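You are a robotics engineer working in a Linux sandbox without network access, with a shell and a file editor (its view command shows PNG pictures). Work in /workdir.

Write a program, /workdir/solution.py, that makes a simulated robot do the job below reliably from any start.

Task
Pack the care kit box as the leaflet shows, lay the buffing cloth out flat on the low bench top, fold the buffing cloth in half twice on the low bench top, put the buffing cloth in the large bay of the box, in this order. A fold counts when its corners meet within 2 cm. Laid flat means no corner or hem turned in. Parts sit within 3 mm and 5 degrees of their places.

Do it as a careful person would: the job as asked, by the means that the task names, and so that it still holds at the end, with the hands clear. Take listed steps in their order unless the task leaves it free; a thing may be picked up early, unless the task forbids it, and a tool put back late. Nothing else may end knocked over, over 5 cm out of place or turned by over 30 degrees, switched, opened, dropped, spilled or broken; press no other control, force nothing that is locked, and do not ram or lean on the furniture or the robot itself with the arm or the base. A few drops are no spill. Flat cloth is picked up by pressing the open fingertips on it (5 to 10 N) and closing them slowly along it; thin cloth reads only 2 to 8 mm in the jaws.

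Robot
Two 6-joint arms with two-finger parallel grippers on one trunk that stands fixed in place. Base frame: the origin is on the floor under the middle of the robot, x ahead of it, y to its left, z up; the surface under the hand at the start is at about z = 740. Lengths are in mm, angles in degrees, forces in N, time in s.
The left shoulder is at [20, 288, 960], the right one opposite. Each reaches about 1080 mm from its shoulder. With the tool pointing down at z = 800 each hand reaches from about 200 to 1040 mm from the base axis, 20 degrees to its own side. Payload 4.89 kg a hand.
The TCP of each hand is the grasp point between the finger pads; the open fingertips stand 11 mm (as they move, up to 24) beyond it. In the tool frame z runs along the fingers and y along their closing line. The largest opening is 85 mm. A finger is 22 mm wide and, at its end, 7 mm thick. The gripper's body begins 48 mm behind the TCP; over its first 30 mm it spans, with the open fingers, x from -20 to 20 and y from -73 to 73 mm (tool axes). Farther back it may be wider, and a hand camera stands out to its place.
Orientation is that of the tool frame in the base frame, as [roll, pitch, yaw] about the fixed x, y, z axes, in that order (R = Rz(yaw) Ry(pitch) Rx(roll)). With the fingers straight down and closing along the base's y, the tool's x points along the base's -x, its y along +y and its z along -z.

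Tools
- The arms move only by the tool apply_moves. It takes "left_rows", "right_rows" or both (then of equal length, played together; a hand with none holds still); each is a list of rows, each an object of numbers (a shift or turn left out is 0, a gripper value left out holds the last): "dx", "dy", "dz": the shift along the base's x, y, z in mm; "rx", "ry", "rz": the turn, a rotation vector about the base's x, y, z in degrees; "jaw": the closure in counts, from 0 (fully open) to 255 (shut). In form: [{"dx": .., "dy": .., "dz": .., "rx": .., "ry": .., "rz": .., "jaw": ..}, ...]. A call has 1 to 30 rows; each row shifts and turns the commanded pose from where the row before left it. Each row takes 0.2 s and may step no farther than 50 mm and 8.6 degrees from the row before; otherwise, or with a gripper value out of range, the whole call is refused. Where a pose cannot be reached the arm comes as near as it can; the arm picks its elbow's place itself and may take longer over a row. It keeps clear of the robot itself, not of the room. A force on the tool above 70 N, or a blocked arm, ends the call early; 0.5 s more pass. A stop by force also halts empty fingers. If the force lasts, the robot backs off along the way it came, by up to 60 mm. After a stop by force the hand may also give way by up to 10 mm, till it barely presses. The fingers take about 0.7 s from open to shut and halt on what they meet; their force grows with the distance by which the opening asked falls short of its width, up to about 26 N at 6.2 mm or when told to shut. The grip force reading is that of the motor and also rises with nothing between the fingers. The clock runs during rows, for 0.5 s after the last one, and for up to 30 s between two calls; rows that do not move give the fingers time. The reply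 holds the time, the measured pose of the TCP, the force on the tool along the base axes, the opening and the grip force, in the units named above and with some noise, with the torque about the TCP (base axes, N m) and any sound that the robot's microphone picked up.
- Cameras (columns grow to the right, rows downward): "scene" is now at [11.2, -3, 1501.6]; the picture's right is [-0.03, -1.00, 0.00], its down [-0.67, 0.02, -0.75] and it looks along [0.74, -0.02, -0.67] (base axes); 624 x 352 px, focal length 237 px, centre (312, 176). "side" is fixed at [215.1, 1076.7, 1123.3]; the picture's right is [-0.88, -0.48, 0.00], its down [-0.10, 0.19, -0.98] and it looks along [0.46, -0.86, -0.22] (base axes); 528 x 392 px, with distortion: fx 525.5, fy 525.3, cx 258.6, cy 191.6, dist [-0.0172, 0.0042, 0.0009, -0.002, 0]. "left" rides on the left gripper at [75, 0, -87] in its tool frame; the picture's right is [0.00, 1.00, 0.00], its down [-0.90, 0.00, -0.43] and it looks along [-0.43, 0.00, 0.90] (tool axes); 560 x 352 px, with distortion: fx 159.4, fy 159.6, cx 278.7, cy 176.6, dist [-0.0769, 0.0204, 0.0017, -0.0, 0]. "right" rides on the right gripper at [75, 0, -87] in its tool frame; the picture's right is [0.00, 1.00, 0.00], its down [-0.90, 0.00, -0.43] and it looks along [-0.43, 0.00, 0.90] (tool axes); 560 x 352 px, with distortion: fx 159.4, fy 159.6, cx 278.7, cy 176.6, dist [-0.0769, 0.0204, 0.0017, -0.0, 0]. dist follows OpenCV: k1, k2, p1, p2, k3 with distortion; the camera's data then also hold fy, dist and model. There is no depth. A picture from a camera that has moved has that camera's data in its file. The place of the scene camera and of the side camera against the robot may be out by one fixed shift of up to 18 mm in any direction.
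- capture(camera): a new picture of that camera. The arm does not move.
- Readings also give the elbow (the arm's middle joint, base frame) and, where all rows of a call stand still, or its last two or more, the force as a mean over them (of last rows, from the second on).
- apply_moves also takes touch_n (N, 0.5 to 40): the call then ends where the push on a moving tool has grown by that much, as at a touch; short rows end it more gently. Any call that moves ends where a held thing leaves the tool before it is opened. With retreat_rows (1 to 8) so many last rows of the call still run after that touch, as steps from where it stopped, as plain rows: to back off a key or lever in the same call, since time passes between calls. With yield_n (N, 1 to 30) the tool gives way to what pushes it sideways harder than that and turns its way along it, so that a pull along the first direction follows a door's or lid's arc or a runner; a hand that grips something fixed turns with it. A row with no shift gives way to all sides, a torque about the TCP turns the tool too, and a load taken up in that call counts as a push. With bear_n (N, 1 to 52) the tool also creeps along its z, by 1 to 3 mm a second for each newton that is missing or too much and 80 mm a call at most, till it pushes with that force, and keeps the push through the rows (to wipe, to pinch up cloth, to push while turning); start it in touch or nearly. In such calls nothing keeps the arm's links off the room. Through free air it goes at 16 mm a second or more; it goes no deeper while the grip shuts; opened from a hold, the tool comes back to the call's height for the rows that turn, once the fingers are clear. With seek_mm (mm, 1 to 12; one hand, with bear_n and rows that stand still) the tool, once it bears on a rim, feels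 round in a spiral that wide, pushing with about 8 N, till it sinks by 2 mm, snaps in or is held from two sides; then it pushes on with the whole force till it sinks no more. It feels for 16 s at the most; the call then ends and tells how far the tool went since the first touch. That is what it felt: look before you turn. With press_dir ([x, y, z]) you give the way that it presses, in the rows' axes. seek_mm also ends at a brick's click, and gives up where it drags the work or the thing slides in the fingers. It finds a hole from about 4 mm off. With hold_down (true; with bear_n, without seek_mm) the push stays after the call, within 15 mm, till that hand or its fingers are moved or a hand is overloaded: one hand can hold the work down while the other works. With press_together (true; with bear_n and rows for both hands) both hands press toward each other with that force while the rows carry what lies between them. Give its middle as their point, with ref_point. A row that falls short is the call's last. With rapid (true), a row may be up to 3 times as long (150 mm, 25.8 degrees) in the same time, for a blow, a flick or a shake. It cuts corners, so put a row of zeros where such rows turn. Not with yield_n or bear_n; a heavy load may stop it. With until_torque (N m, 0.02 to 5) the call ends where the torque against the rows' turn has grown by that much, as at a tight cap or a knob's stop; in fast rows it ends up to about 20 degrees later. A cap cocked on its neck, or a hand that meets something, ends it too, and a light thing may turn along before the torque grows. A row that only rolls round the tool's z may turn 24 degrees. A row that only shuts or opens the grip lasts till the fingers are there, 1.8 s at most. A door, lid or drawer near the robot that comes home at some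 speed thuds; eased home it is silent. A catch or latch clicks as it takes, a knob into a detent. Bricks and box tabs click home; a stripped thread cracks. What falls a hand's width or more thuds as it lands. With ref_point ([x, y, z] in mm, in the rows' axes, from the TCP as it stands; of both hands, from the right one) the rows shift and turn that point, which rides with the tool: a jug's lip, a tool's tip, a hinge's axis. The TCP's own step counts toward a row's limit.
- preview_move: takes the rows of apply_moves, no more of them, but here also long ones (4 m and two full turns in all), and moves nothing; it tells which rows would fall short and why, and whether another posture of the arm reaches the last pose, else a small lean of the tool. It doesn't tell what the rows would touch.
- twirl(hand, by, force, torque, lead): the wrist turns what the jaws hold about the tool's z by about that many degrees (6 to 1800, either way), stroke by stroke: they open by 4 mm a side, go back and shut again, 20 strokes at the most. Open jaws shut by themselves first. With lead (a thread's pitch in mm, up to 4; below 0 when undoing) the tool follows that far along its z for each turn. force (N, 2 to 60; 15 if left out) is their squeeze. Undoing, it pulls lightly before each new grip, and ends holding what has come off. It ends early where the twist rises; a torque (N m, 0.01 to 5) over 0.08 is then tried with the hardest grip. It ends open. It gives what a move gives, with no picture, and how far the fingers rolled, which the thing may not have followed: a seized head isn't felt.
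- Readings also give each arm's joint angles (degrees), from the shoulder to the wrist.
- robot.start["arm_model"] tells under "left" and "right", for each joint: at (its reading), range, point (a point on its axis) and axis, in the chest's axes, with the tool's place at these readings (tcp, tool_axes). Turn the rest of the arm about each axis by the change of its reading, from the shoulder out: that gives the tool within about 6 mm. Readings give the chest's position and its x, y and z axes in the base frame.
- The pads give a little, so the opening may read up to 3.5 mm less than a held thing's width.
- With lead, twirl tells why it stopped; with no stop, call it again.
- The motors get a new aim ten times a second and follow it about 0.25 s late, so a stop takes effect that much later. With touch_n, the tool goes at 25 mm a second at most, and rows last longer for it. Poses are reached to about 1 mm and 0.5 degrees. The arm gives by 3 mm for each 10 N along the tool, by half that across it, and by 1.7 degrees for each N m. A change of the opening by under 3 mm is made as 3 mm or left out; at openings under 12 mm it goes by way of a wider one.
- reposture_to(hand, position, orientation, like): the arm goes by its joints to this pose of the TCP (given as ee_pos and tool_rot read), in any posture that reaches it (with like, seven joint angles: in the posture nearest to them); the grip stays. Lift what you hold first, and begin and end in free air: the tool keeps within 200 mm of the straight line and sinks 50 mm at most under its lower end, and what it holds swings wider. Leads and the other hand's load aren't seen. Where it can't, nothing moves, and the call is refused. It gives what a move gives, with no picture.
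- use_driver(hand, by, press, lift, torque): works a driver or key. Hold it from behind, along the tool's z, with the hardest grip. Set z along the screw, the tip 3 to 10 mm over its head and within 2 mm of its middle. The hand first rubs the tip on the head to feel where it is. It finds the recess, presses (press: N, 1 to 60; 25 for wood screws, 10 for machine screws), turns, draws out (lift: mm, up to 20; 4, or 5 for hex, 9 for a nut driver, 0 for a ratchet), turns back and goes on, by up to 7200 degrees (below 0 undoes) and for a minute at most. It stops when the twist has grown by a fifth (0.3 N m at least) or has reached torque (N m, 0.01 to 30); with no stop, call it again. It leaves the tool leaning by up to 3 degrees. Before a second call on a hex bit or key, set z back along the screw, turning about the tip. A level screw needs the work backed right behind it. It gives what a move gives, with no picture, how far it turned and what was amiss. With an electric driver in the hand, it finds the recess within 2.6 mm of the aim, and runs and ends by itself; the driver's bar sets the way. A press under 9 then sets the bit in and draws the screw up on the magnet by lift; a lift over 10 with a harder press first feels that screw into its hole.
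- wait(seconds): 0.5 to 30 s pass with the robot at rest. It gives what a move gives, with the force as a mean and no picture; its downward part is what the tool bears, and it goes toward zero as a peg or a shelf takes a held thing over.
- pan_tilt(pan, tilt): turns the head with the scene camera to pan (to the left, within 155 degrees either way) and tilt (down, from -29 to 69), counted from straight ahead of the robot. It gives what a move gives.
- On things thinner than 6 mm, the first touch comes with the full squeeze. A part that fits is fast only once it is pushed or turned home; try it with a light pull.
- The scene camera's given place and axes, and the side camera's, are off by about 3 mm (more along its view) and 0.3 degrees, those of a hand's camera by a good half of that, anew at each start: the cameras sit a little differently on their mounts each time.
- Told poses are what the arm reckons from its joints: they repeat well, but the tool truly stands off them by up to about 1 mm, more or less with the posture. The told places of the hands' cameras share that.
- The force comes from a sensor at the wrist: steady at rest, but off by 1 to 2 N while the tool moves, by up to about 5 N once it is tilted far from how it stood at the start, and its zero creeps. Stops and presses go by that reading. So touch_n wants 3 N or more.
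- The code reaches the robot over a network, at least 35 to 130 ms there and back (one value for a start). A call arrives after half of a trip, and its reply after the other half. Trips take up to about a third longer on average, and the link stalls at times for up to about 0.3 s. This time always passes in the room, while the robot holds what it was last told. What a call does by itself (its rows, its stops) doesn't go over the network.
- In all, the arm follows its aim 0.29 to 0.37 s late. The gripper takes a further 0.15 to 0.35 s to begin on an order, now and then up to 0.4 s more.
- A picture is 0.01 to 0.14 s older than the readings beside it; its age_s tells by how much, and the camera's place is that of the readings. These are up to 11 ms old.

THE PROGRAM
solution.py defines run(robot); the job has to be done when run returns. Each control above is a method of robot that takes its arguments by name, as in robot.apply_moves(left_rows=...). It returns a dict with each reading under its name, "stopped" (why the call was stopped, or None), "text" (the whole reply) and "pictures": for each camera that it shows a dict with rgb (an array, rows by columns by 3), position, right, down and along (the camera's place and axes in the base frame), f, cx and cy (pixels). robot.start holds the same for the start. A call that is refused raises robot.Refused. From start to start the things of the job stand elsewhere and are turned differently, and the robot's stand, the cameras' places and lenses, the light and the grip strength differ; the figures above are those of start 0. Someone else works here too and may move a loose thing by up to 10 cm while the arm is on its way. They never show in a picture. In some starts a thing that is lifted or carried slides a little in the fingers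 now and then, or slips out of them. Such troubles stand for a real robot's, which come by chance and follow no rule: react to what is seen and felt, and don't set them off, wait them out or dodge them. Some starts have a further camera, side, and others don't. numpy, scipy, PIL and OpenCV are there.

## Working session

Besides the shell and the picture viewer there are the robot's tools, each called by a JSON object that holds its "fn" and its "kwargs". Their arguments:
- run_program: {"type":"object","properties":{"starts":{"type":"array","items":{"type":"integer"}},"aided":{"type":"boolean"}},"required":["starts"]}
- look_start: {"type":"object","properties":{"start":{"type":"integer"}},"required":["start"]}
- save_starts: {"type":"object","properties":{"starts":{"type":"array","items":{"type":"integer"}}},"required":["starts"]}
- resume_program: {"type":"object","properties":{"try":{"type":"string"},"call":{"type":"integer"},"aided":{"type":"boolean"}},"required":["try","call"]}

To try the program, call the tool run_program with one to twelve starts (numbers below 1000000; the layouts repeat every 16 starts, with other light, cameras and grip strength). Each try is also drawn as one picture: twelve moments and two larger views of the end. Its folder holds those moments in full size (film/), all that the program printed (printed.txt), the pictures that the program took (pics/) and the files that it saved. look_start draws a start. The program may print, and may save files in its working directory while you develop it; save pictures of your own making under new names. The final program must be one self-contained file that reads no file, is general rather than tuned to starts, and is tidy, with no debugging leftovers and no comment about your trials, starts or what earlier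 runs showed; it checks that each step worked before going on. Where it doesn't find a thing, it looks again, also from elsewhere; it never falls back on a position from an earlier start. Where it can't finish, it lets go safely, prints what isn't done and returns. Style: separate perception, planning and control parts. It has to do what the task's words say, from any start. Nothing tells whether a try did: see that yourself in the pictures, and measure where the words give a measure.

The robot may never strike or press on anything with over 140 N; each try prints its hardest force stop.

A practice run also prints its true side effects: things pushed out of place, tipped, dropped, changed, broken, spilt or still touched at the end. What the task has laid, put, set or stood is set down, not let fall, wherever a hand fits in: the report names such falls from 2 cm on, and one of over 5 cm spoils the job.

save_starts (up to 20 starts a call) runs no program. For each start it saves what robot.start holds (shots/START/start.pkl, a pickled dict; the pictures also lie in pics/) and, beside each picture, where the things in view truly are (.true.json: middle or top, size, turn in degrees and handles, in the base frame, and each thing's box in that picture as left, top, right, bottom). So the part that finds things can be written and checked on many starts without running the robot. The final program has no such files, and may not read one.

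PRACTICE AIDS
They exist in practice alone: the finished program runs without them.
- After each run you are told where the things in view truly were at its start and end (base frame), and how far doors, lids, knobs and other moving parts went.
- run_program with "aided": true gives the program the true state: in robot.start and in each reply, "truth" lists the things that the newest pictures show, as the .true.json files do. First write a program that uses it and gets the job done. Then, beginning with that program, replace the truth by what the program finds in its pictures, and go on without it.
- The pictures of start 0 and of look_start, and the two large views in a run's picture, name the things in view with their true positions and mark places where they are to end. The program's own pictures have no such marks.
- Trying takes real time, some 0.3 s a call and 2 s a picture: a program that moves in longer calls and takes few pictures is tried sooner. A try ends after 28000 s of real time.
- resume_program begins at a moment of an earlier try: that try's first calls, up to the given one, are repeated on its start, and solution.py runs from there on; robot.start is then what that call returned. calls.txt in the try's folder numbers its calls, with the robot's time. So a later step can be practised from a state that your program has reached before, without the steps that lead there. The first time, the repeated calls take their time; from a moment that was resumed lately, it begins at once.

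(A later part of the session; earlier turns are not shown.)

```bash
cd /workdir; cat dev/p34_cloth_plan.py dev/p16_cloth.py
```

```text
# ======================================================================================
# Planning: the cloth
# ======================================================================================
SIDES = {"left": 1, "right": -1}
CLOTH_Y = -55.0         # the middle of the stretch of bench on which the cloth is worked
PINCH_OPENING = 40.0
OVERHANG = 21.0         # how far a hem is drawn over the front edge to be gripped
HEM_INSET = 17.0        # from a corner to the middle of the fingers that take it
HEM_PITCH = 18.0        # the fingers point down by this much when they take it
FOLD_LIMIT = 16.0       # the outline may show corners this far apart, which leaves room for what it can't show
TURN_SLIP = 0.015       # the share of a turn that the cloth doesn't follow


def tips_down(p, yaw, lean=None):
    """The tool pose that has the shut fingertips at p."""
    return tool_down(p, yaw, lean).backed(fingertip(0))


def tips_reaching(arm, p, yaw):
    """Like tips_down, leaning outward as far as the arm needs to."""
    outward = unit(at_height(p - arm.base, 0))
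    for lean in range(0, 70, 5):
        tool = tips_down(p, yaw, lean * outward)
        if arm.reaches(tool, tool.shifted(12 * outward)):
            return tool
    raise Failed("the cloth is out of reach")


def hem_tool(p, pitch, yaw, camera_side, toe=0.0):
    """The tool pose with the fingertips at p, pointing along yaw and pitched down, one finger above the other.
    Toe swings the hand out to the camera's side, to make room for the other one."""
    z = heading(yaw) * math.cos(math.radians(pitch)) - Z * math.sin(math.radians(pitch))
    R = frame_from(z, np.cross(z, camera_side * heading(yaw + 90)))
    return Pose(np.asarray(p, float), R @ turn(-toe * Y)).backed(fingertip(0))


def reachable_hem_tool(arm, p, pitch, camera_side, toe=0.0):
    """Like hem_tool, pointing ahead and pitched less if the arm needs that."""
    tools = [hem_tool(p, pitch - less, 0, camera_side, toe) for less in (0, 4, 8, 12, 16, 24)]
    return next((tool for tool in tools if arm.reaches(tool.shifted(5 * X))), tools[0])


def toe_for(places):
    """The toe that hands need which work at these two places."""
    return float(np.clip((160 - norm(np.subtract(*places))) / 4.5, 0, 15))


@dataclass
class Pinch:
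    tool: Pose          # with the open fingertips on the cloth
    yaw: float
    out: float          # bearing of the corner's diagonal

    def yaw_for(self, out):
        """The tool's yaw with which the pinched corner points this way."""
        return self.yaw + wrap(out - self.out)


def plan_pinch(arm, corner, later):
    """The best way to pinch a corner that is later to point along this bearing; None if it is out of reach."""
    out, options = bearing(corner.out), []
    hems = [heading(out + 135), heading(out - 135)]
    for skew, flip, lean in itertools.product((0, 22, -22, 45, -45), (0, 180), (0, 10, 20, 30)):
        along = heading(out + skew)
        p = at_height(corner.p + sum((13 + 13 * abs(np.cross(along, hem)[2])) * hem for hem in hems), CLOTH_Z)
        yaw = wrap(out + skew + flip)
        pinch = Pinch(tool_down(p, yaw, lean * along * np.sign(along @ (p - arm.base))).backed(fingertip(PINCH_OPENING)), yaw, out)
        then = wrap(pinch.yaw_for(later))
        inward = max(0, math.sin(math.radians(then)) * np.sign(arm.base[1]))       # the camera toward the other hand
        options.append((abs(skew) / 45 + lean / 12 + (then / 90) ** 2 + 2 * inward, pinch))
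    for _, pinch in sorted(options, key=lambda option: option[0]):
        if arm.reaches(pinch.tool, pinch.tool.raised(-10), pinch.tool.raised(70)):
            return pinch
    return None


def is_in_box(scene, outline):
    return (block_distance(scene.places[BOX].to_local(outline.points)[:, :2], BOX.half[:2]) < -5).sum() > 100


def tip_of(points, direction):
    """The farthest of an outline's points in a direction, taken for a corner."""
    p = points[np.argmax(points @ direction)]
    return Corner(p, unit(p - points[np.linalg.norm(points - p, axis=1) < 45].mean(axis=0)), 9.0)


def first_hold(sight, tries):
    """The place of the cloth that most likely is a true corner; the next likely one after each vain try."""
    points = sight.outline.points
    corners = [corner for corner in sight.corners if corner.flaw < 2]
    if sight.openness() > 0.33:         # it has been laid, so its sharp tips are corners too
        corners = [tip_of(points, unit(max(points - sight.outline.core, key=norm))), tip_of(points, -X)] + corners
    return corners[tries % len(corners)] if corners else tip_of(points, -X)


def second_hold(outline, held):
    """Where to take cloth that trails from a held corner: at a neighbouring corner if one shows, else where the
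    hem comes out of the far fold, so that the greater part hangs on one side."""
    points = outline.points[outline.sure]
    reach = np.linalg.norm((points - held)[:, :2], axis=1)
    axis = unit(at_height(points[reach.argmax()] - held, 0))
    for corner in outline.corners():
        aside = np.cross(corner.p - held, axis)[2]
        if abs(aside) > 25 and corner.flaw < (1.3 if aside > 0 else 0.9) and 200 < norm(corner.p - held) < 290:
            return corner
    return tip_of(points[reach > min(205, reach.max() - 30)], heading(bearing(axis) - 68))


def hem_frame(ends):
    """The pose of the middle of a hem ({hand: Corner}), its x into the cloth; and the hem's length."""
    along = ends["left"].p - ends["right"].p
    return level_pose((ends["left"].p + ends["right"].p) / 2, bearing(along) - 90), norm(along)


def best_hem(sight):
    """The ends ({hand: Corner}) of the best stretch of hem that runs from a true corner, on the near side or a flank; or None."""
    options = []
    for corner, (hand, other) in itertools.product([c for c in sight.corners if c.flaw < 1.6], (HANDS, HANDS[::-1])):
        p = sight.outline.edge_end(corner, SIDES[hand])
        end = next((c for c in sight.corners if norm(c.p - p) < 28), Corner(p, unit(p - corner.p), 9.0))
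        ends = {hand: corner, other: end}
        frame, length = hem_frame(ends)
        askew = abs(bearing(frame.R[:, 0]))
        if 190 < length < CLOTH_SIDE + 28 and askew < 115:
            options.append((corner.flaw + min(end.flaw, 3) / 2 + askew / 40 + abs(CLOTH_SIDE - length) / 60, ends))
    return min(options, key=lambda option: option[0])[1] if options else None


def hem_insets(ends):
    """From each end of a hem to the middle of the fingers that take it. They leave free what may be turned under there."""
    length = hem_frame(ends)[1]
    if length < CLOTH_SIDE - 16 and all(end.flaw < 2 for end in ends.values()):
        return dict.fromkeys(HANDS, min(HEM_INSET + CLOTH_SIDE - length, (length - 120) / 2, 60))
    return {hand: HEM_INSET if end.flaw < 2 else 38.0 for hand, end in ends.items()}


def slide_paths(arms, frames, presses, front):
    """Tool poses that slide the cloth through some level poses. Presses are {hand: (point in its frame, yaw)}."""
    paths, yaw = {hand: [] for hand in presses}, bearing(frames[0].R[:, 0])
    for start, goal in zip(frames, frames[1:]):
        swing = wrap(bearing(goal.R[:, 0]) - bearing(start.R[:, 0])) * (1 + TURN_SLIP * (len(presses) == 1))
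        for share in np.linspace(0, 1, 2 + int(abs(swing) / 15)):
            frame = level_pose(start.p + share * (goal.p - start.p), yaw + share * swing)
            nearest = min(frame.to_world(point)[0] for point, _ in presses.values())
            frame = frame.shifted(max(front + 22 - nearest, 0) * (0 < share < 1) * X)
            for hand, (point, turned) in presses.items():
                paths[hand].append(tips_reaching(arms[hand], at_height(frame.to_world(point), CLOTH_Z), turned + bearing(frame.R[:, 0])))
        yaw += swing
    return paths


def sheet_frame(corners):
    """The pose of a rectangle's middle, its x from the edge of the first and last corner across it; and its size."""
    across, along = corners[1] + corners[2] - corners[0] - corners[3], corners[2] + corners[3] - corners[0] - corners[1]
    return level_pose(corners.mean(axis=0), bearing(across + np.cross(along, Z))), vec(norm(across), norm(along)) / 2


def sheet_ends(frame, size):
    """The ends ({hand: Corner}) of the near edge of a rectangle."""
    return {hand: Corner(frame.to_world((-size[0] / 2, SIDES[hand] * size[1] / 2, 0)), frame.R @ heading(180 - 45 * SIDES[hand]), 0.0) for hand in HANDS}


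def landings(span, margins, targets, folds):
    """Where fingertips that hold a hem, span apart, end so that its corners fall on the targets; by hand.
    In the second fold the hem springs on a little when let go, and the cloth's own corners are all on the right."""
    spring, anchor = (vec(3, 0, 0), 0.5) if folds == 1 else (vec(9, 2, 0), 0.1)
    left, right = (targets[hand] - margins[hand] - spring for hand in HANDS)
    along = unit(left - right)
    right = right + anchor * (norm(left - right) - span) * along
    return {"left": right + span * along, "right": right}


# ======================================================================================
# Perception: the cloth
# ======================================================================================
CLOTH_SIDE = 290.0
FOLDED_SIDE = CLOTH_SIDE / 2
CLOTH_Z = BENCH_Z + 1.5


def greenness(view):
    return -view.tones[..., 1] - 0.5 * view.tones[..., 2]


def cloth_footprint(views, front):
    """Points of the bench that the cloth covers in all the views that show them."""
    grid = bench_grid(((front, -620), (front + 520, 260)), 6)
    seen, green = np.zeros((2, *grid.shape[:2]), int)
    for view in views:
        shown = view.sees(grid + 5 * Z)
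        seen += shown
        green += shown & (view.lookup(greenness(view), view.project(grid + 5 * Z)) > 0.22)
    return grid[ndimage.binary_opening((seen > 0) & (green >= 0.7 * seen), np.ones((3, 3)))]


@dataclass
class Corner:
    p: np.ndarray
    out: np.ndarray     # along its diagonal, out of the cloth
    flaw: float         # 0 for a sharp right angle between straight edges; over 1 it hardly is a true corner


def fit_line(points):
    """A point on the line through the points, its direction from the first to the last, and how far they stray from it."""
    middle = points.mean(axis=0)
    _, spread, axes = np.linalg.svd(points - middle, full_matrices=False)
    return middle, axes[0] * np.sign(axes[0] @ (points[-1] - points[0])), spread[1] / math.sqrt(len(points))


def crossing(first, second):
    """Where two level lines (point, direction) meet."""
    (p, d), (q, e) = first[:2], second[:2]
    return p + d * np.cross(q - p, e)[2] / np.cross(d, e)[2]


class Outline:
    """The outline of the cloth on a level, as far as all the views agree on it: points 1 mm apart, anticlockwise."""

    def __init__(self, views, region, z=CLOTH_Z):
        grid = bench_grid(region, 1.0, z)
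        green = np.full(grid.shape[:2], np.inf)
        for view in views:
            pixels = view.project(grid)
            green = np.where(view.lookup(view.clear, pixels, False), np.minimum(green, view.sample(greenness(view), pixels)), green)
        covered = ndimage.binary_opening(np.isfinite(green) & (green > 0.19), np.ones((3, 3)))
        contours = cv2.findContours(covered.astype(np.uint8), cv2.RETR_EXTERNAL, cv2.CHAIN_APPROX_NONE)[0]
        contour = max(contours, key=cv2.contourArea, default=None)
        self.area = 0.0 if contour is None else cv2.contourArea(contour) + len(contour) / 2
        self.points, self.sure, self.core = np.zeros((0, 3)), np.zeros(0, bool), None
        if self.area > 400:
            inside = cv2.drawContours(np.zeros(covered.shape, np.uint8), [contour], 0, 1, cv2.FILLED)
            self.core = grid.reshape(-1, 3)[cv2.distanceTransform(inside, cv2.DIST_L2, 5).argmax()]       # farthest from the outline
            cells = contour[:, 0, ::-1]
            cells = cells if cv2.contourArea(cells, oriented=True) > 0 else cells[::-1]
            points = ndimage.gaussian_filter1d(grid[tuple(cells.T)], 1.5, axis=0, mode="wrap")
            run = np.r_[0, np.cumsum(np.linalg.norm(np.diff(points, axis=0), axis=1))]
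            picked = np.searchsorted(run, np.arange(0, run[-1], 1.0))
            self.points = points[picked]
            self.sure = ndimage.binary_erosion(np.isfinite(green), iterations=4)[tuple(cells[picked].T)]     # not cut off

    def __bool__(self):
        return len(self.points) > 80

    @property
    def middle(self):
        return (self.points.min(axis=0) + self.points.max(axis=0)) / 2

    def _corner_at(self, index, length):
        spans = [(index + side * np.arange(7, length)) % len(self.points) for side in (1, -1)]
        lines = [fit_line(self.points[span]) for span in spans]
        angle = bearing(lines[1][1]) - bearing(lines[0][1])
        if not (self.sure[np.concatenate(spans)].all() and 45 < angle % 360 < 135):
            return None
        tip = crossing(*lines)
        blunt = max(norm(tip - self.points[index]) - 3, 0)
        flaw = norm([(angle % 360 - 90) / 18, lines[0][2] / 1.2, lines[1][2] / 1.2, blunt / 4])
        return Corner(tip, -unit(lines[0][1] + lines[1][1]), flaw)

    def corners(self, length=38):
        """The places where two edges, each about this long, meet at about a right angle; the truest first."""
        if not self:
            return []
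        ahead, behind = (np.roll(self.points, -side * 14, axis=0) - self.points for side in (1, -1))
        sharpness = np.cross(ahead, behind)[:, 2] + (ahead * behind).sum(axis=1)
        peaks = np.flatnonzero((sharpness == ndimage.maximum_filter1d(sharpness, 25, mode="wrap")) & (sharpness > 0))
        found = [self._corner_at(index, length) for index in peaks]
        return sorted((corner for corner in found if corner), key=lambda corner: corner.flaw)

    def corner_near(self, corner, reach, length=30):
        """The corner that is this one, seen again; or None."""
        alike = [c for c in self.corners(length) if norm((c.p - corner.p)[:2]) < reach and angle_between(c.out, corner.out) < 35]
        return alike[0] if alike else None

    def edge_end(self, corner, side):
        """The end of the nearly straight edge that leaves a corner anticlockwise (side 1) or clockwise (side -1)."""
        first = np.linalg.norm(self.points - corner.p, axis=1).argmin()
        run = self.points[(first + side * np.arange(len(self.points) // 2)) % len(self.points)] - corner.p
        straight = lambda last: np.abs(np.cross(unit(run[last]), run[:last])[:, 2]).max() < 13
        return corner.p + max((run[last] for last in range(5, len(run), 3) if straight(last)), key=norm, default=run[5])

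    def sheet(self):
        """The four corners (near right, far right, far left, near left) of the four straight edges that fit the outline."""
        box = cv2.boxPoints(cv2.minAreaRect(self.points[:, :2].astype(np.float32)))
        corners = np.c_[box, np.full(4, self.points[0, 2])]
        corners = np.array(sorted(corners, key=lambda c: (bearing(c - corners.mean(axis=0)) + 180) % 360))
        for _ in range(2):
            lines = []
            for a, b in zip(corners, np.roll(corners, -1, axis=0)):
                along, aside = (self.points - a) @ unit(b - a), np.cross(unit(b - a), self.points - a)[:, 2]
                on_it = (along > 8) & (along < norm(b - a) - 8) & (np.abs(aside) < 20)
                lines.append(fit_line(self.points[on_it]) if on_it.sum() > 30 else (a, unit(b - a)))
            corners = np.array([crossing(lines[i - 1], lines[i]) for i in range(4)])
        return corners

    def gaps(self, points):
        """How far these points are from the outline."""
        return spatial.cKDTree(self.points[:, :2]).query(np.asarray(points)[:, :2])[0]


class ClothSight:
    """What some views show of the cloth: its outline, and the corners that lie on the bench."""

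    def __init__(self, views, region, z=CLOTH_Z):
        self.outline = Outline(views, region, z)
        singles, self.corners = [Outline([view], region, z) for view in views], []
        for corner in sorted((c for single in singles for c in single.corners()), key=lambda c: c.flaw):
            if all(norm(corner.p - known.p) > 20 for known in self.corners):
                seen = [single for view, single in zip(views, singles) if single and view.sees(corner.p + 6 * np.r_[np.eye(3), -np.eye(3)]).all()]
                raised = max([single.gaps([corner.p])[0] for single in seen], default=0.0)
                self.corners.append(Corner(corner.p, corner.out, math.hypot(corner.flaw, max(raised - 3, 0) / 6)))
        self.corners.sort(key=lambda c: c.flaw)

    def openness(self):
        return self.outline.area / CLOTH_SIDE ** 2

    def unevenness(self):
        """By how many mm the outline fails to be the whole square; a turned-in corner or hem makes it large."""
        corners = self.outline.sheet()
        ends = np.roll(corners, -1, axis=0)
        rim = np.concatenate([np.linspace(a, b, 40) for a, b in zip(corners, ends)])
        short = CLOTH_SIDE - np.linalg.norm(ends - corners, axis=1)
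        return float(max(self.outline.gaps(rim).max(), short.max() / 2))

    def misfold(self, folds):
        """About how far apart the corners are, at most, of cloth that should be folded in half so many times."""
        corners = self.outline.sheet()
        sides = np.sort(np.linalg.norm(np.roll(corners, -1, axis=0) - corners, axis=1))
        halved = sides[:2 * folds] - FOLDED_SIDE
        whole = abs(sides[2:].mean() - CLOTH_SIDE) if folds == 1 else 0.0
        outside = np.max([np.cross(self.outline.points - a, unit(b - a))[:, 2] for a, b in zip(corners, np.roll(corners, -1, axis=0))])
        return float(max(2 * halved.max(), -0.7 * halved.min(), whole, 1.5 * outside))
```

```bash
cd /workdir; cat dev/p40_ctl.py dev/p42_eyes.py dev/p90_run.py
```

```text
# ======================================================================================
# Control: moving the arms
# ======================================================================================
ROW_KEYS = ("dx", "dy", "dz", "rx", "ry", "rz")


def jaw_counts(opening):
    return int(round(np.clip((85 - opening) * 2.95, 0, 255))) if opening > 0 else 255


class Body:
    """The robot's two arms."""
    ROW_MM, ROW_DEG, ROWS_PER_CALL = 45.0, 8.0, 29

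    def __init__(self, robot):
        self.robot = robot
        self.reading = robot.start
        self.arms = {hand: Kinematics(robot.start, hand) for hand in HANDS}
        self.aims = {hand: self.pose(hand) for hand in HANDS}       # the commanded poses, which the rows add to

    def pose(self, hand):
        angles = self.reading[hand + "_tool_rot"]
        return Pose(vec(*self.reading[hand + "_ee_pos"]), Rotation.from_euler("xyz", angles, degrees=True).as_matrix())

    def joints(self, hand):
        return np.array(self.reading[hand + "_joint angles"], float)[Kinematics.ACTIVE]

    def opening(self, hand):
        return self.reading[hand + "_opening"]

    def squeeze(self, hand):
        return self.reading[hand + "_finger_force"]

    def holds(self, hand):
        return self.squeeze(hand) > 3 and self.opening(hand) > 0.7

    def send(self, rows, **options):
        """Plays rows ({hand: list}); returns why they stopped early, or None."""
        try:
            self.reading = self.robot.apply_moves(**{hand + "_rows": r for hand, r in rows.items()}, **options)
        except self.robot.Refused as refusal:
            raise Failed(f"a move was refused: {refusal}") from refusal
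        for hand in rows:
            aim, now = self.aims[hand], self.pose(hand)
            for row in rows[hand]:
                change = vec(*(row.get(key, 0) for key in ROW_KEYS))
                aim = Pose(aim.p + change[:3], turn(change[3:]) @ aim.R)
            on_track = norm(now.p - aim.p) < 1.3 and norm(turn_of(now.R @ aim.R.T)) < 0.6
            self.aims[hand] = aim if on_track and not self.reading["stopped"] else now
        return self.reading["stopped"]

    def _leg(self, hand, start, first, goal):
        """The poses between two as a function of the share done, turning the way the wrist can; and the turn's size."""
        arm = self.arms[hand]
        last = arm.solve(goal)
        if first is None or last is None or abs(last[5] - first[5]) < 100:
            return (lambda share: start.toward(goal, share)), norm(turn_of(goal.R @ start.R.T)), last
        before, after = (turn_of(pose.R @ arm.forward(joints)[0].R.T) for pose, joints in ((start, first), (goal, last)))

        def between(share):
            R = turn(before + share * (after - before)) @ arm.forward(first + share * (last - first))[0].R
            return Pose(start.p + share * (goal.p - start.p), R)
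        marks = [between(share).R for share in np.linspace(0, 1, 13)]
        return between, 12 * max(norm(turn_of(b @ a.T)) for a, b in zip(marks, marks[1:])), last

    def rows(self, paths, step):
        """Rows that take each hand through its poses ({hand: list}, of equal length), together."""
        rows = {hand: [] for hand in paths}
        now = {hand: self.aims[hand] for hand in paths}
        joints = {hand: self.joints(hand) for hand in paths}
        for goals in zip(*paths.values()):
            legs, count = {}, 1
            for hand, goal in zip(paths, goals):
                legs[hand], angle, joints[hand] = self._leg(hand, now[hand], joints[hand], goal)
                count = max(count, math.ceil(norm(goal.p - now[hand].p) / step), math.ceil(angle / self.ROW_DEG))
            for hand in paths:
                for share in np.arange(1, count + 1) / count:
                    pose = legs[hand](share)
                    change = np.r_[pose.p - now[hand].p, turn_of(pose.R @ now[hand].R.T)]
                    rows[hand].append(dict(zip(ROW_KEYS, map(float, change))))
                    now[hand] = pose
        return rows

    def follow(self, paths, step=ROW_MM, jaw=None, **options):
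        """Moves the hands through their poses; returns why they stopped early, or None."""
        rows = self.rows(paths, step)
        for hand in rows:
            if jaw is not None:
                rows[hand][0]["jaw"] = jaw_counts(jaw)
            rows[hand].append({})
        for first in range(0, len(next(iter(rows.values()))), self.ROWS_PER_CALL):
            stopped = self.send({hand: r[first:first + self.ROWS_PER_CALL] for hand, r in rows.items()}, **options)
            if stopped:
                return stopped
        return None

    def go(self, paths, **options):
        """Like follow, in free air: the hands have to arrive."""
        if self.follow(paths, **options):
            raise Failed("a hand was stopped on its way")
        for hand, path in paths.items():
            if not self.is_at(hand, path[-1]):
                self.follow({hand: path[-1:]})
            if not self.is_at(hand, path[-1]):
                raise Failed(f"the {hand} hand did not get to its place")

    def move(self, hand, *poses, **options):
        self.go({hand: list(poses)}, **options)

    def is_at(self, hand, goal):
        now = self.pose(hand)
        return norm(now.p - goal.p) < 6 and norm(turn_of(goal.R @ now.R.T)) < 3

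    def plumb(self, hand, distance):
        """The pose straight under the commanded one."""
        return self.aims[hand].raised(-distance)

    def nudge(self, hand, goal):
        """Moves by the small difference to a pose, whatever gap there is between the commanded and the measured one."""
        aim, now = self.aims[hand], self.pose(hand)
        self.move(hand, Pose(aim.p + goal.p - now.p, goal.R @ now.R.T @ aim.R))

    def touch(self, hand, goal, force=4.0, step=ROW_MM):
        """Moves toward a pose; tells whether the hand met something on the way."""
        return bool(self.follow({hand: [goal]}, step=step, touch_n=force))

    def set_jaw(self, hand, opening):
        self.send({hand: [{"jaw": jaw_counts(opening)}, {}]})
        return self.opening(hand)

    def let_go(self, hand):
        """Lowers whatever the hand holds till it rests, opens the fingers and draws back."""
        now = self.pose(hand)
        if self.holds(hand):
            self.touch(hand, Pose(at_height(now.p, BENCH_Z), now.R), 4)
        self.set_jaw(hand, min(self.opening(hand) + 12, 85))
        if self.pose(hand).p[2] < CLEAR_Z:
            self.follow({hand: way_in(self.pose(hand), CLEAR_Z)[1::-1]})


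# ======================================================================================
# Control: looking
# ======================================================================================
LOOK_Z = CLEAR_Z - 10 - CAMERA[2]
PARKED = {"left": tool_down((470, 470, 980)), "right": tool_down((470, -540, 980))}


class Eyes:
    """Takes the hands' cameras where they are needed and keeps the scene up to date."""

    def __init__(self, body, scene):
        self.body, self.scene = body, scene
        self.mounts = {hand: None for hand in HANDS}

    def view(self, hand):
        picture = self.body.robot.capture(camera=hand)["pictures"][hand]
        return View(picture, self.mounts[hand], self.body.pose(hand), self.body.opening(hand))

    def travel(self, hand, goal, **options):
        """Takes an empty hand up, over everything and to a pose that is clear of everything."""
        now = self.body.pose(hand)
        rise = [now.raised(CLEAR_Z - now.p[2])] if now.p[2] < CLEAR_Z - 5 else []
        self.body.move(hand, *rise, goal, **options)

    def park(self, hand):
        if not self.body.is_at(hand, PARKED[hand]):
            self.travel(hand, PARKED[hand])

    def look(self, hand, eye, target, **options):
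        self.travel(hand, viewpoint(self.body.arms[hand], self.body.pose(hand), vec(*eye), vec(*target), **options), jaw=85)
        return self.view(hand)

    def calibrate(self, hand):
        """Finds how the hand's camera sits by looking at the empty box with the wrist turned several ways."""
        middle, views = self.scene.places[BOX].p, []
        for shift, yaws in ((-50, (-60, -75, -90)), (0, (0, 15, -15)), (60, (0, 15, -15)), (0, (90, 75, 105))):
            views.append(self.look(hand, at_height(middle + shift * Y, LOOK_Z), middle, yaws=yaws))
        if not self.scene.find_box(views[1:3], around(middle, 130)):
            return False
        self.mounts[hand] = fit_mount(views, on_bench(self.scene.places[BOX]))
        if self.mounts[hand] is None:
            return False
        for view in views:
            view.remount(self.mounts[hand])
        self.scene.front = find_front_edge(views) or self.scene.front
        return self.scene.front is not None and self.scene.refit_box(views, self.scene.places[BOX]) and self.scene.orient_box(views)

    def find_box(self, hand):
        """Looks for the box at its last place, then all over the hand's side of the bench."""
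        if BOX in self.scene.places:
            box = self.scene.places[BOX]
            view = self.look(hand, at_height(box.p, LOOK_Z + 50), box.p)
            if self.scene.refit_box([view], box) or self.scene.find_box([view], around(box.p, 130)):
                return
        views = []
        for x, y in ((780, 130), (740, 0), (740, 300), (860, 130)):
            views.append(self.look(hand, (x, y, 1080), (x + 30, y, BENCH_Z)))
            if len(views) > 1 and self.scene.find_box(views, ((640, -150), (1050, 420))):
                return
        raise Failed("the box wasn't found")

    def survey(self, parts):
        """Finds the job board, the cloth and these parts, looking over more of the bench for those that are missing."""
        front, views, missing = self.scene.front, [], list(parts)
        for part in parts:
            self.scene.places.pop(part, None)
        for rows, region in (((-130, -380, -620), ((front, -800), (front + 500, -230))), ((80, -250, -500), ((front, -820), (front + 520, 260)))):
            stops = [(front + 110, y, 20) for y in rows] + [(front + 250, y, 90) for y in rows[:0:-1]]
            views += [self.look("right", (x, y, 1030), (x + ahead, y, BENCH_Z)) for x, y, ahead in stops]
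            self.scene.find_board(views, ((front + 100, -720), (front + 330, -330)))
            self.scene.cloth = cloth_footprint(views, front)
            missing = [part for part in sorted(missing, key=lambda part: -len(part.skin)) if not self.scene.find_part(part, views, region)]
            if not missing:
                return
        if parts[0] in missing:
            raise Failed(f"the {parts[0].name} wasn't found")

    def inspect(self, part):
        """Looks at a part from two sides; tells whether it is near its last place. Its neighbours are checked too."""
        pose = self.scene.places[part]
        lengthwise = pose.R[:, 2] if part in WELLS else pose.R[:, 0]
        across = unit(np.cross(Z, lengthwise)) if abs(lengthwise[2]) < 0.8 else Y
        spread = 120 if part is TIN and tilt_of(pose) < 50 else 70
        eyes = [at_height(pose.p + side * spread * across, LOOK_Z) for side in (1, -1)]
        eyes.sort(key=lambda eye: norm(eye - self.body.pose("right").to_world(CAMERA)))
        views = [self.look("right", eye, pose.p) for eye in eyes]
        for other in PARTS:
            if other is not part and other in self.scene.places and other not in self.scene.packed and self.scene.has_gone(other, views):
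                self.scene.find_part(other, views, around(self.scene.places[other].p, 130))
        return views if self.scene.find_part(part, views, around(pose.p, 130)) else None

    def check_packed(self):
        """Looks into the box from two sides, and strikes off the parts that are no longer in their seats."""
        hand, other = HANDS if self.scene.places[BOX].p[1] > (PACKING_Y + ASIDE_Y) / 2 else HANDS[::-1]
        self.park(other)
        self.find_box(hand)
        rack = self.scene.seat(RACK).p
        views = [self.look(hand, at_height(rack + shift, LOOK_Z + 20), rack) for shift in (vec(60, -50, 0), vec(20, 60, 0))]
        for part in [part for part in self.scene.packed if self.scene.has_gone(part, views)]:
            self.scene.packed.remove(part)

    def locate(self, part):
        """Close views of a part, whose place in the scene is then exact."""
        for _ in range(3):
            if part in self.scene.places:
                last = self.scene.places[part].p
                views = self.inspect(part) if self.body.arms["right"].reaches(tool_down(at_height(last - 150 * X, CLEAR_Z))) else None
                if views and norm(self.scene.places[part].p - last) < 30:
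                    return views
                if views:
                    continue
            self.survey([part] + [other for other in PARTS if other is not part and other not in self.scene.packed])
        raise Failed(f"the {part.name} wasn't found")


# ======================================================================================
# The job
# ======================================================================================
class Job:
    """The steps in their order, and how far they have got."""
    CLOTH_STEPS = ("laying the cloth out flat and folding it", "folding the cloth again", "putting the cloth in the box")
    PATIENCE = 2400.0       # seconds

    def __init__(self, robot):
        self.body, self.scene = Body(robot), Scene()
        self.eyes = Eyes(self.body, self.scene)
        self.packer = Packer(self.body, self.eyes, self.scene)
        self.hands = ClothHands(self.body, self.eyes, self.scene)
        self.spreader, self.folder = Spreader(self.hands), Folder(self.hands)
        self.cloth_steps_done = 0

    def get_ready(self):
        """Brings the box within the right hand's reach, calibrates both hands' cameras on it and finds the parts."""
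        self.eyes.park("right")
        self.calibrate("left")
        self.packer.slide_box(PACKING_Y)
        self.calibrate("right")
        self.eyes.survey(PARTS)

    def calibrate(self, hand):
        for _ in range(3):
            self.eyes.find_box(hand)
            if self.eyes.calibrate(hand):
                return
        raise Failed("the box can't be made out")

    def unpacked(self):
        return [part for part in PARTS if part not in self.scene.packed]

    def pack_box(self):
        """Packs what is not in the box, till a look finds all the parts in their seats."""
        for _ in range(3):
            if self.unpacked() and not is_at_work(self.scene, PACKING_Y):
                self.packer.slide_box(PACKING_Y)
            for part in self.unpacked():
                self.packer.pack(part)
            self.eyes.check_packed()
            if not self.unpacked():
                return
        raise Failed("parts don't stay in their seats")

    def next_cloth_step(self):
        """Checks the last fold and does the step after it; begins anew if the cloth doesn't lie as it should."""
        folded = self.folder.measure(self.cloth_steps_done) if self.cloth_steps_done else None
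        if folded is None:
            self.cloth_steps_done = 0
            self.folder.first_fold(self.spreader.spread())
        elif self.cloth_steps_done == 1:
            self.folder.second_fold(*folded)
        else:
            self.folder.stow(*folded)
            if not self.folder.is_stowed():
                raise Failed("the cloth does not lie neatly in the bay")
        self.cloth_steps_done += 1

    def work_cloth(self):
        afresh = True
        while self.cloth_steps_done < len(self.CLOTH_STEPS):
            try:
                if afresh:
                    self.hands.drop()
                    self.packer.slide_box(ASIDE_Y)
                self.next_cloth_step()
                afresh = False
            except Failed:
                afresh = True
            if self.body.reading["time_s"] > self.PATIENCE and self.cloth_steps_done < 2:
                self.hands.drop()
                raise Failed("the cloth would not lie as it should")

    def undone(self):
        return [f"packing the {part.name}" for part in self.unpacked()] + list(self.CLOTH_STEPS[self.cloth_steps_done:])

    def clear_hands(self):
        for hand in HANDS:
            with contextlib.suppress(Failed):
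                self.body.let_go(hand)
                self.eyes.park(hand)


def run(robot):
    job = Job(robot)
    try:
        job.get_ready()
        job.pack_box()
        job.work_cloth()
        job.pack_box()
    except Exception as trouble:        # whatever it is, the hands have to let go safely
        print(f"Stopped: {trouble}. Not done: {', '.join(job.undone()) or 'the last check'}.")
    else:
        print("The box is packed, and the folded cloth lies in its large bay.")
    job.clear_hands()
```

```bash
cd /workdir; cat dev/p14_fit.py; grep -n "def colour_match" -A32 dev/p12_find.py; cat dev/c5.py dev/x_short.py dev/x_tc.py dev/m1.py
```

```text
# ======================================================================================
# Perception: fitting a rigid thing's edges to the pictures
# ======================================================================================
@dataclass
class Fit:
    pose: Pose
    support: float      # share of the edges in view that the pictures bear out
    count: int          # pieces of edge that they bear out
    change: np.ndarray  # from the guess


def edge_offsets(view, pixels, normals, reach):
    """For pieces of edge: how far along its normal the picture's edge lies (pixels), and how strong that is."""
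    steps = np.arange(-reach - 3, reach + 3.1, 0.5)
    lines = pixels[:, :, None] + steps[:, None] * normals[:, None, None]
    profile = view.sample(view.rgb, lines.reshape(-1, len(steps), 2)).reshape(*lines.shape[:3], 3).mean(axis=1)
    slope = ndimage.gaussian_filter1d(profile, 1.2, axis=1, order=1) * 2
    grey = slope.mean(axis=-1)
    strength = np.sqrt(grey ** 2 + 2 * ((slope - grey[..., None]) ** 2).sum(axis=-1))
    left, middle, right = strength[:, :-2], strength[:, 1:-1], strength[:, 2:]
    peaks = (middle > left) & (middle >= right) & (np.abs(steps[1:-1]) <= reach)
    merit = np.where(peaks, np.sqrt(middle) * np.exp(-(steps[1:-1] / reach) ** 2), 0)
    best = np.arange(len(pixels)), merit.argmax(axis=1)
    between = 0.5 * (left[best] - right[best]) / np.minimum(left[best] - 2 * middle[best] + right[best], -1e-6)
    return steps[1:-1][best[1]] + 0.5 * np.clip(between, -1, 1), np.where(merit[best] > 0, middle[best], 0)


def edge_equations(view, shape, pose, others, reach):
    """Offsets of the thing's edges in a view, their weights, and how they change with a small shift and turn of it."""
    pieces = pose.to_world(shape.edges(pose.to_local(view.camera.p)))
    pieces = pieces[view.sees(pieces).all(axis=1)]
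    pieces = pieces[unhidden(view, pieces[:, 1], [(shape, pose), *others])]
    pixels = view.project(pieces)
    along = pixels[:, 2] - pixels[:, 0]
    length = np.linalg.norm(along, axis=1)
    usable = (length > 1.0) & ((pixels[:, 1] > 4) & (pixels[:, 1] < view.size - 5)).all(axis=1)
    if not usable.any():
        return np.zeros(0), np.zeros(0), np.zeros((0, 2, 3))
    points, pixels, normals = pieces[usable, 1], pixels[usable], (along[usable] / length[usable, None])[:, ::-1] * (1, -1)
    offsets, strength = edge_offsets(view, pixels, normals, reach)
    rate = ((view.project(points[:, None] + 0.1 * np.eye(3)) - pixels[:, 1:2]) * normals[:, None]).sum(axis=-1) / 0.1
    return offsets, strength ** 2 / (strength ** 2 + 16), np.stack([rate, np.radians(np.cross(points - pose.p, rate))], axis=1)


def settle(equations, slack, start):
    """The change, from start on, with which the edges lie best on those in the pictures; and the pieces that then do.
    Equations(change, reach) gives their offsets, their weights, and how the offsets go with the change."""
    change, prior = np.array(start, float), vec(*slack) ** -2.0
    for reach in (4, 3, 2.5, 2, 1.5, 1.5, 1.5):
        offsets, weights, rates = map(np.concatenate, zip(*equations(change, reach)))
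        step = np.zeros(len(change))
        for _ in range(4):
            weighted = rates.T * weights / (1 + ((offsets - rates @ step) / (0.3 * reach)) ** 2) ** 2 / 0.5 ** 2
            step = np.linalg.solve(weighted @ rates + np.diag(prior), weighted @ offsets - prior * change)
        change += step
    return change, (np.abs(offsets) < 0.7) & (weights > 0.4)


def fit_edges(shape, views, guess, slack, others=(), axes=np.eye(3), start=np.zeros(6)):
    """Moves a guessed pose till the thing's edges lie on those in the views.
    Slack tells how far off the guess may be, in mm along and degrees about the axes."""
    changed = lambda change: Pose(guess.p + axes @ change[:3], turn(axes @ change[3:]) @ guess.R)

    def equations(change, reach):
        for view in views:
            offsets, weights, rates = edge_equations(view, shape, changed(change), others, reach)
            yield offsets, weights, (rates @ axes).reshape(-1, 6)

    change, borne = settle(equations, slack, start)
    return Fit(changed(change), float(borne.sum() / max(len(borne), 1)), int(borne.sum()), change)


def best_fit(shape, views, guess, slack, others=(), axes=np.eye(3)):
    """Like fit_edges, but also begun to either side of the best fit so far, along or about each axis with much slack."""
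    best = fit_edges(shape, views, guess, slack, others, axes)
    for jump in np.diag(slack)[vec(*slack) >= 3]:
        fits = [fit_edges(shape, views, guess, slack, others, axes, best.change + sign * jump) for sign in (1, -1)]
        best = max(best, *fits, key=lambda fit: fit.count * fit.support)
    return best


def fit_mount(views, guess):
    """How a hand's camera sits against its told place, from several views of the empty box; None if they don't show it."""
    mount = lambda change: Pose(change[:3], turn(change[3:6]))

    def equations(change, reach):
        box = Pose(guess.p + at_height(change[6:8], 0), turn(change[8] * Z) @ guess.R)
        for view in views:
            view.remount(mount(change))
            offsets, weights, rates = edge_equations(view, BOX, box, (), reach)
            shifts, turns = rates[:, 0], rates[:, 1]
            about_camera = turns + np.radians(np.cross(box.p - view.camera.p, shifts))
            yield offsets, weights, np.c_[-shifts @ view.camera.R, -about_camera @ view.camera.R, shifts[:, :2], turns[:, 2]]

    starts = [np.r_[0, 0, along, np.zeros(6)] for along in (0, -4, 4)]
    change, borne = max((settle(equations, (2, 2, 3, 0.3, 0.3, 0.3, 5, 5, 2), start) for start in starts), key=lambda fit: fit[1].mean())
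    return mount(change) if borne.sum() > 300 and borne.mean() > 0.8 else None
152:def colour_match(shape, views, pose, others=(), unseen=-2.0):
153-    """The mean likeness of the surface that the views show: over 0 where the thing is there, down to -1.9."""
154-    picked = np.random.default_rng(0).permutation(len(shape.skin))[:800]
155-    points, normals, colours = pose.to_world(shape.skin[picked]), shape.normals[picked] @ pose.R.T, shape.colours[picked]
156-    total, shown = 0.0, 0.0
157-    for view in views:
158-        sight = view.camera.p - points
159-        facing = np.maximum((sight * normals).sum(axis=1) / np.linalg.norm(sight, axis=1), 0)
160-        facing *= view.sees(points) & unhidden(view, points, [(shape, pose), *others])
161-        shown += facing.sum()
162-        for colour in set(colours):
163-            total += facing[colours == colour] @ view.lookup(likeness(view, colour), view.project(points[colours == colour]))
164-    return float(total / shown) if shown > 0.06 * len(picked) else unseen
165-
166-
167-def find_dark_rectangle(views, size, z, region):
168-    """The level pose of a rectangle of this size, at height z within region, that is darker inside than outside."""
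169-    step, (low, high) = 2.0, np.array(region, float)
170-    middle, radius = (low + high) / 2, norm(high - low) / 2 + norm(size) / 2
171-    grid = bench_grid((middle - radius, middle + radius), step, z)
172-    slopes, counts = np.zeros((2, *grid.shape[:2]), np.float32), 1e-3
173-    for view in views:
174-        seen = ndimage.binary_erosion(view.sees(grid), iterations=3)
175-        light = ndimage.gaussian_filter(view.sample(view.tones[..., 0] + view.tones[..., 2], view.project(grid)), 0.8)
176-        slopes += np.tanh(np.array(np.gradient(light)) / 0.06) * seen
177-        counts = counts + seen
178-    slopes /= counts
179-    best, centre, cells = (-np.inf, None), (np.array(grid.shape[:2]) - 1) / 2, np.rint(vec(*size) / step).astype(int)
180-    for yaw in np.arange(0, 180, 1.5):
181-        R = turn(yaw * Z)
182-        warp, sides = cv2.getRotationMatrix2D(tuple(centre), -yaw, 1), []
183-        for axis in (0, 1):
184-            slope = cv2.warpAffine(np.tensordot(R[:2, axis], slopes, 1).astype(np.float32), warp, grid.shape[:2])
def run(robot):
    job=Job(robot); scene=job.scene; scene.front=610.25
    job.eyes.mounts={'left':Pose(vec(-.4,2.6,-5.5),turn((-.1,.09,-.04))),'right':Pose(vec(-1.5,1.2,-1.1),turn((-.14,.03,.02)))}
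    scene.places[BOX]=level_pose((770,305,756),90); scene.cloth=vec(790,-55,740)[None]
    job.eyes.park('right'); job.eyes.find_box('left'); job.cloth_steps_done=STEP; Spreader.ROUNDS=1
    while job.cloth_steps_done<3: job.next_cloth_step()
STEP=0
# development limits
_send0=Body.send
def _limited(s,rows,**o):
    t=s.reading['time_s']
    if t>LIM['t'] and not LIM.get('hit'):
        LIM['hit']=1; raise RuntimeError('DEV LIMIT t=%.0f'%t)
    return _send0(s,rows,**o)
LIM={'t':850}
Body.send=_limited
_work=Job.work_cloth
def _work_cloth(s):
    LIM['t']=s.body.reading['time_s']+600; _work(s); LIM['t']+=100
Job.work_cloth=_work_cloth
# truth snapshots at sub-steps (development only)
def TC(s,tag):
    s.body.robot.capture(camera='scene'); log('>>',tag,gaps(),tc())
def after(owner,name,tag,before=None):
    f=getattr(owner,name)
    def g(s,*a,**k):
        if before: TC(s,before)
        r=f(s,*a,**k); TC(s,tag); return r
    setattr(owner,name,g)
after(ClothHands,'grip_hem','gripped'); after(ClothHands,'set_hem','patted','landed')
_send=Body.send
def send(s,rows,**o):
    r=_send(s,rows,**o); first=next(iter(rows.values()))[0]
    if first.get('jaw') in (jaw_counts(48),jaw_counts(28)) and len(first)==1: CTX['rel']=1
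    elif CTX.pop('rel',0): s.robot.capture(camera='scene'); log('>> released',gaps(),tc())
    return r
Body.send=send
def run(robot):
    global Outline
    body, scene = Body(robot), Scene(); scene.front=FRONT
    eyes = Eyes(body, scene); hands = ClothHands(body, eyes, scene); sp=Spreader(hands); fo=Folder(hands)
    scene.places[BOX]=box_goal(scene,305); scene.refit_box=lambda *a:True
    class O:
        sure=np.ones(200,bool)
        def __init__(s,*a): s.points=vec(FRONT+140,-80,741.5)+np.array([heading(a)*vec(70,195,0) for a in np.linspace(0,360,200)])
        def gaps(s,p): return [0]
        def corner_near(s,c,r): return c
        def corners(s): return [Corner(vec(FRONT+70,-90,741.5),heading(195),.5)]
    Outline=O; hands.end_at_edge=lambda v,e,*a:e
    class S: outline=O()
    for p,o in ((vec(938,-119,741.5),76),(vec(FRONT+70,-140,741.5),180)):
        eyes.park('left'); eyes.park('right')
        scene.cloth=p[None].copy(); print(p,robot.n); sp.open_out(Corner(p,heading(o),.5))
    for sw in (0,-30,58,-58,90,-110):
        F=level_pose((FRONT+170,-55,741.5),sw); print('turn',sw,robot.n)
        C={'left':Corner(F.to_world((-145,125,0)),heading(135+sw),0),'right':Corner(F.to_world((-145,-125,0)),heading(225+sw),0)}
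        S.outline.core=F.p
        sp.turn_over(C) if abs(sw)<60 else sp.swing(S,C)
    F=level_pose((FRONT+70,8,741.5),10); print('short',robot.n); sp.turn_over(sheet_ends(F,(0,235))); print('shorter',robot.n); sp.turn_over(sheet_ends(F,(0,192)))
    F=level_pose((FRONT+170,-55,741.5),0);C=sheet_ends(F,(290,290))
    print('fold',robot.n); fo.first_fold(C); print('f2',robot.n); fo.second_fold(level_pose((FRONT+197,-55,744),2),vec(144,290)); print('stow',robot.n); fo.stow(level_pose((FRONT+197,-55,744),2),vec(144,144))
    print('stow',robot.n); fo.stow(level_pose((FRONT+207,-45,744),-2),vec(144,144))
    print('fetch',robot.n); S.outline.core=fo.bay().p; sp.fetch(S)
    for h in HANDS:
        body.move(h,tips_down((FRONT,0,1000),0),jaw=0); print('drop',robot.n); hands.drop()
```

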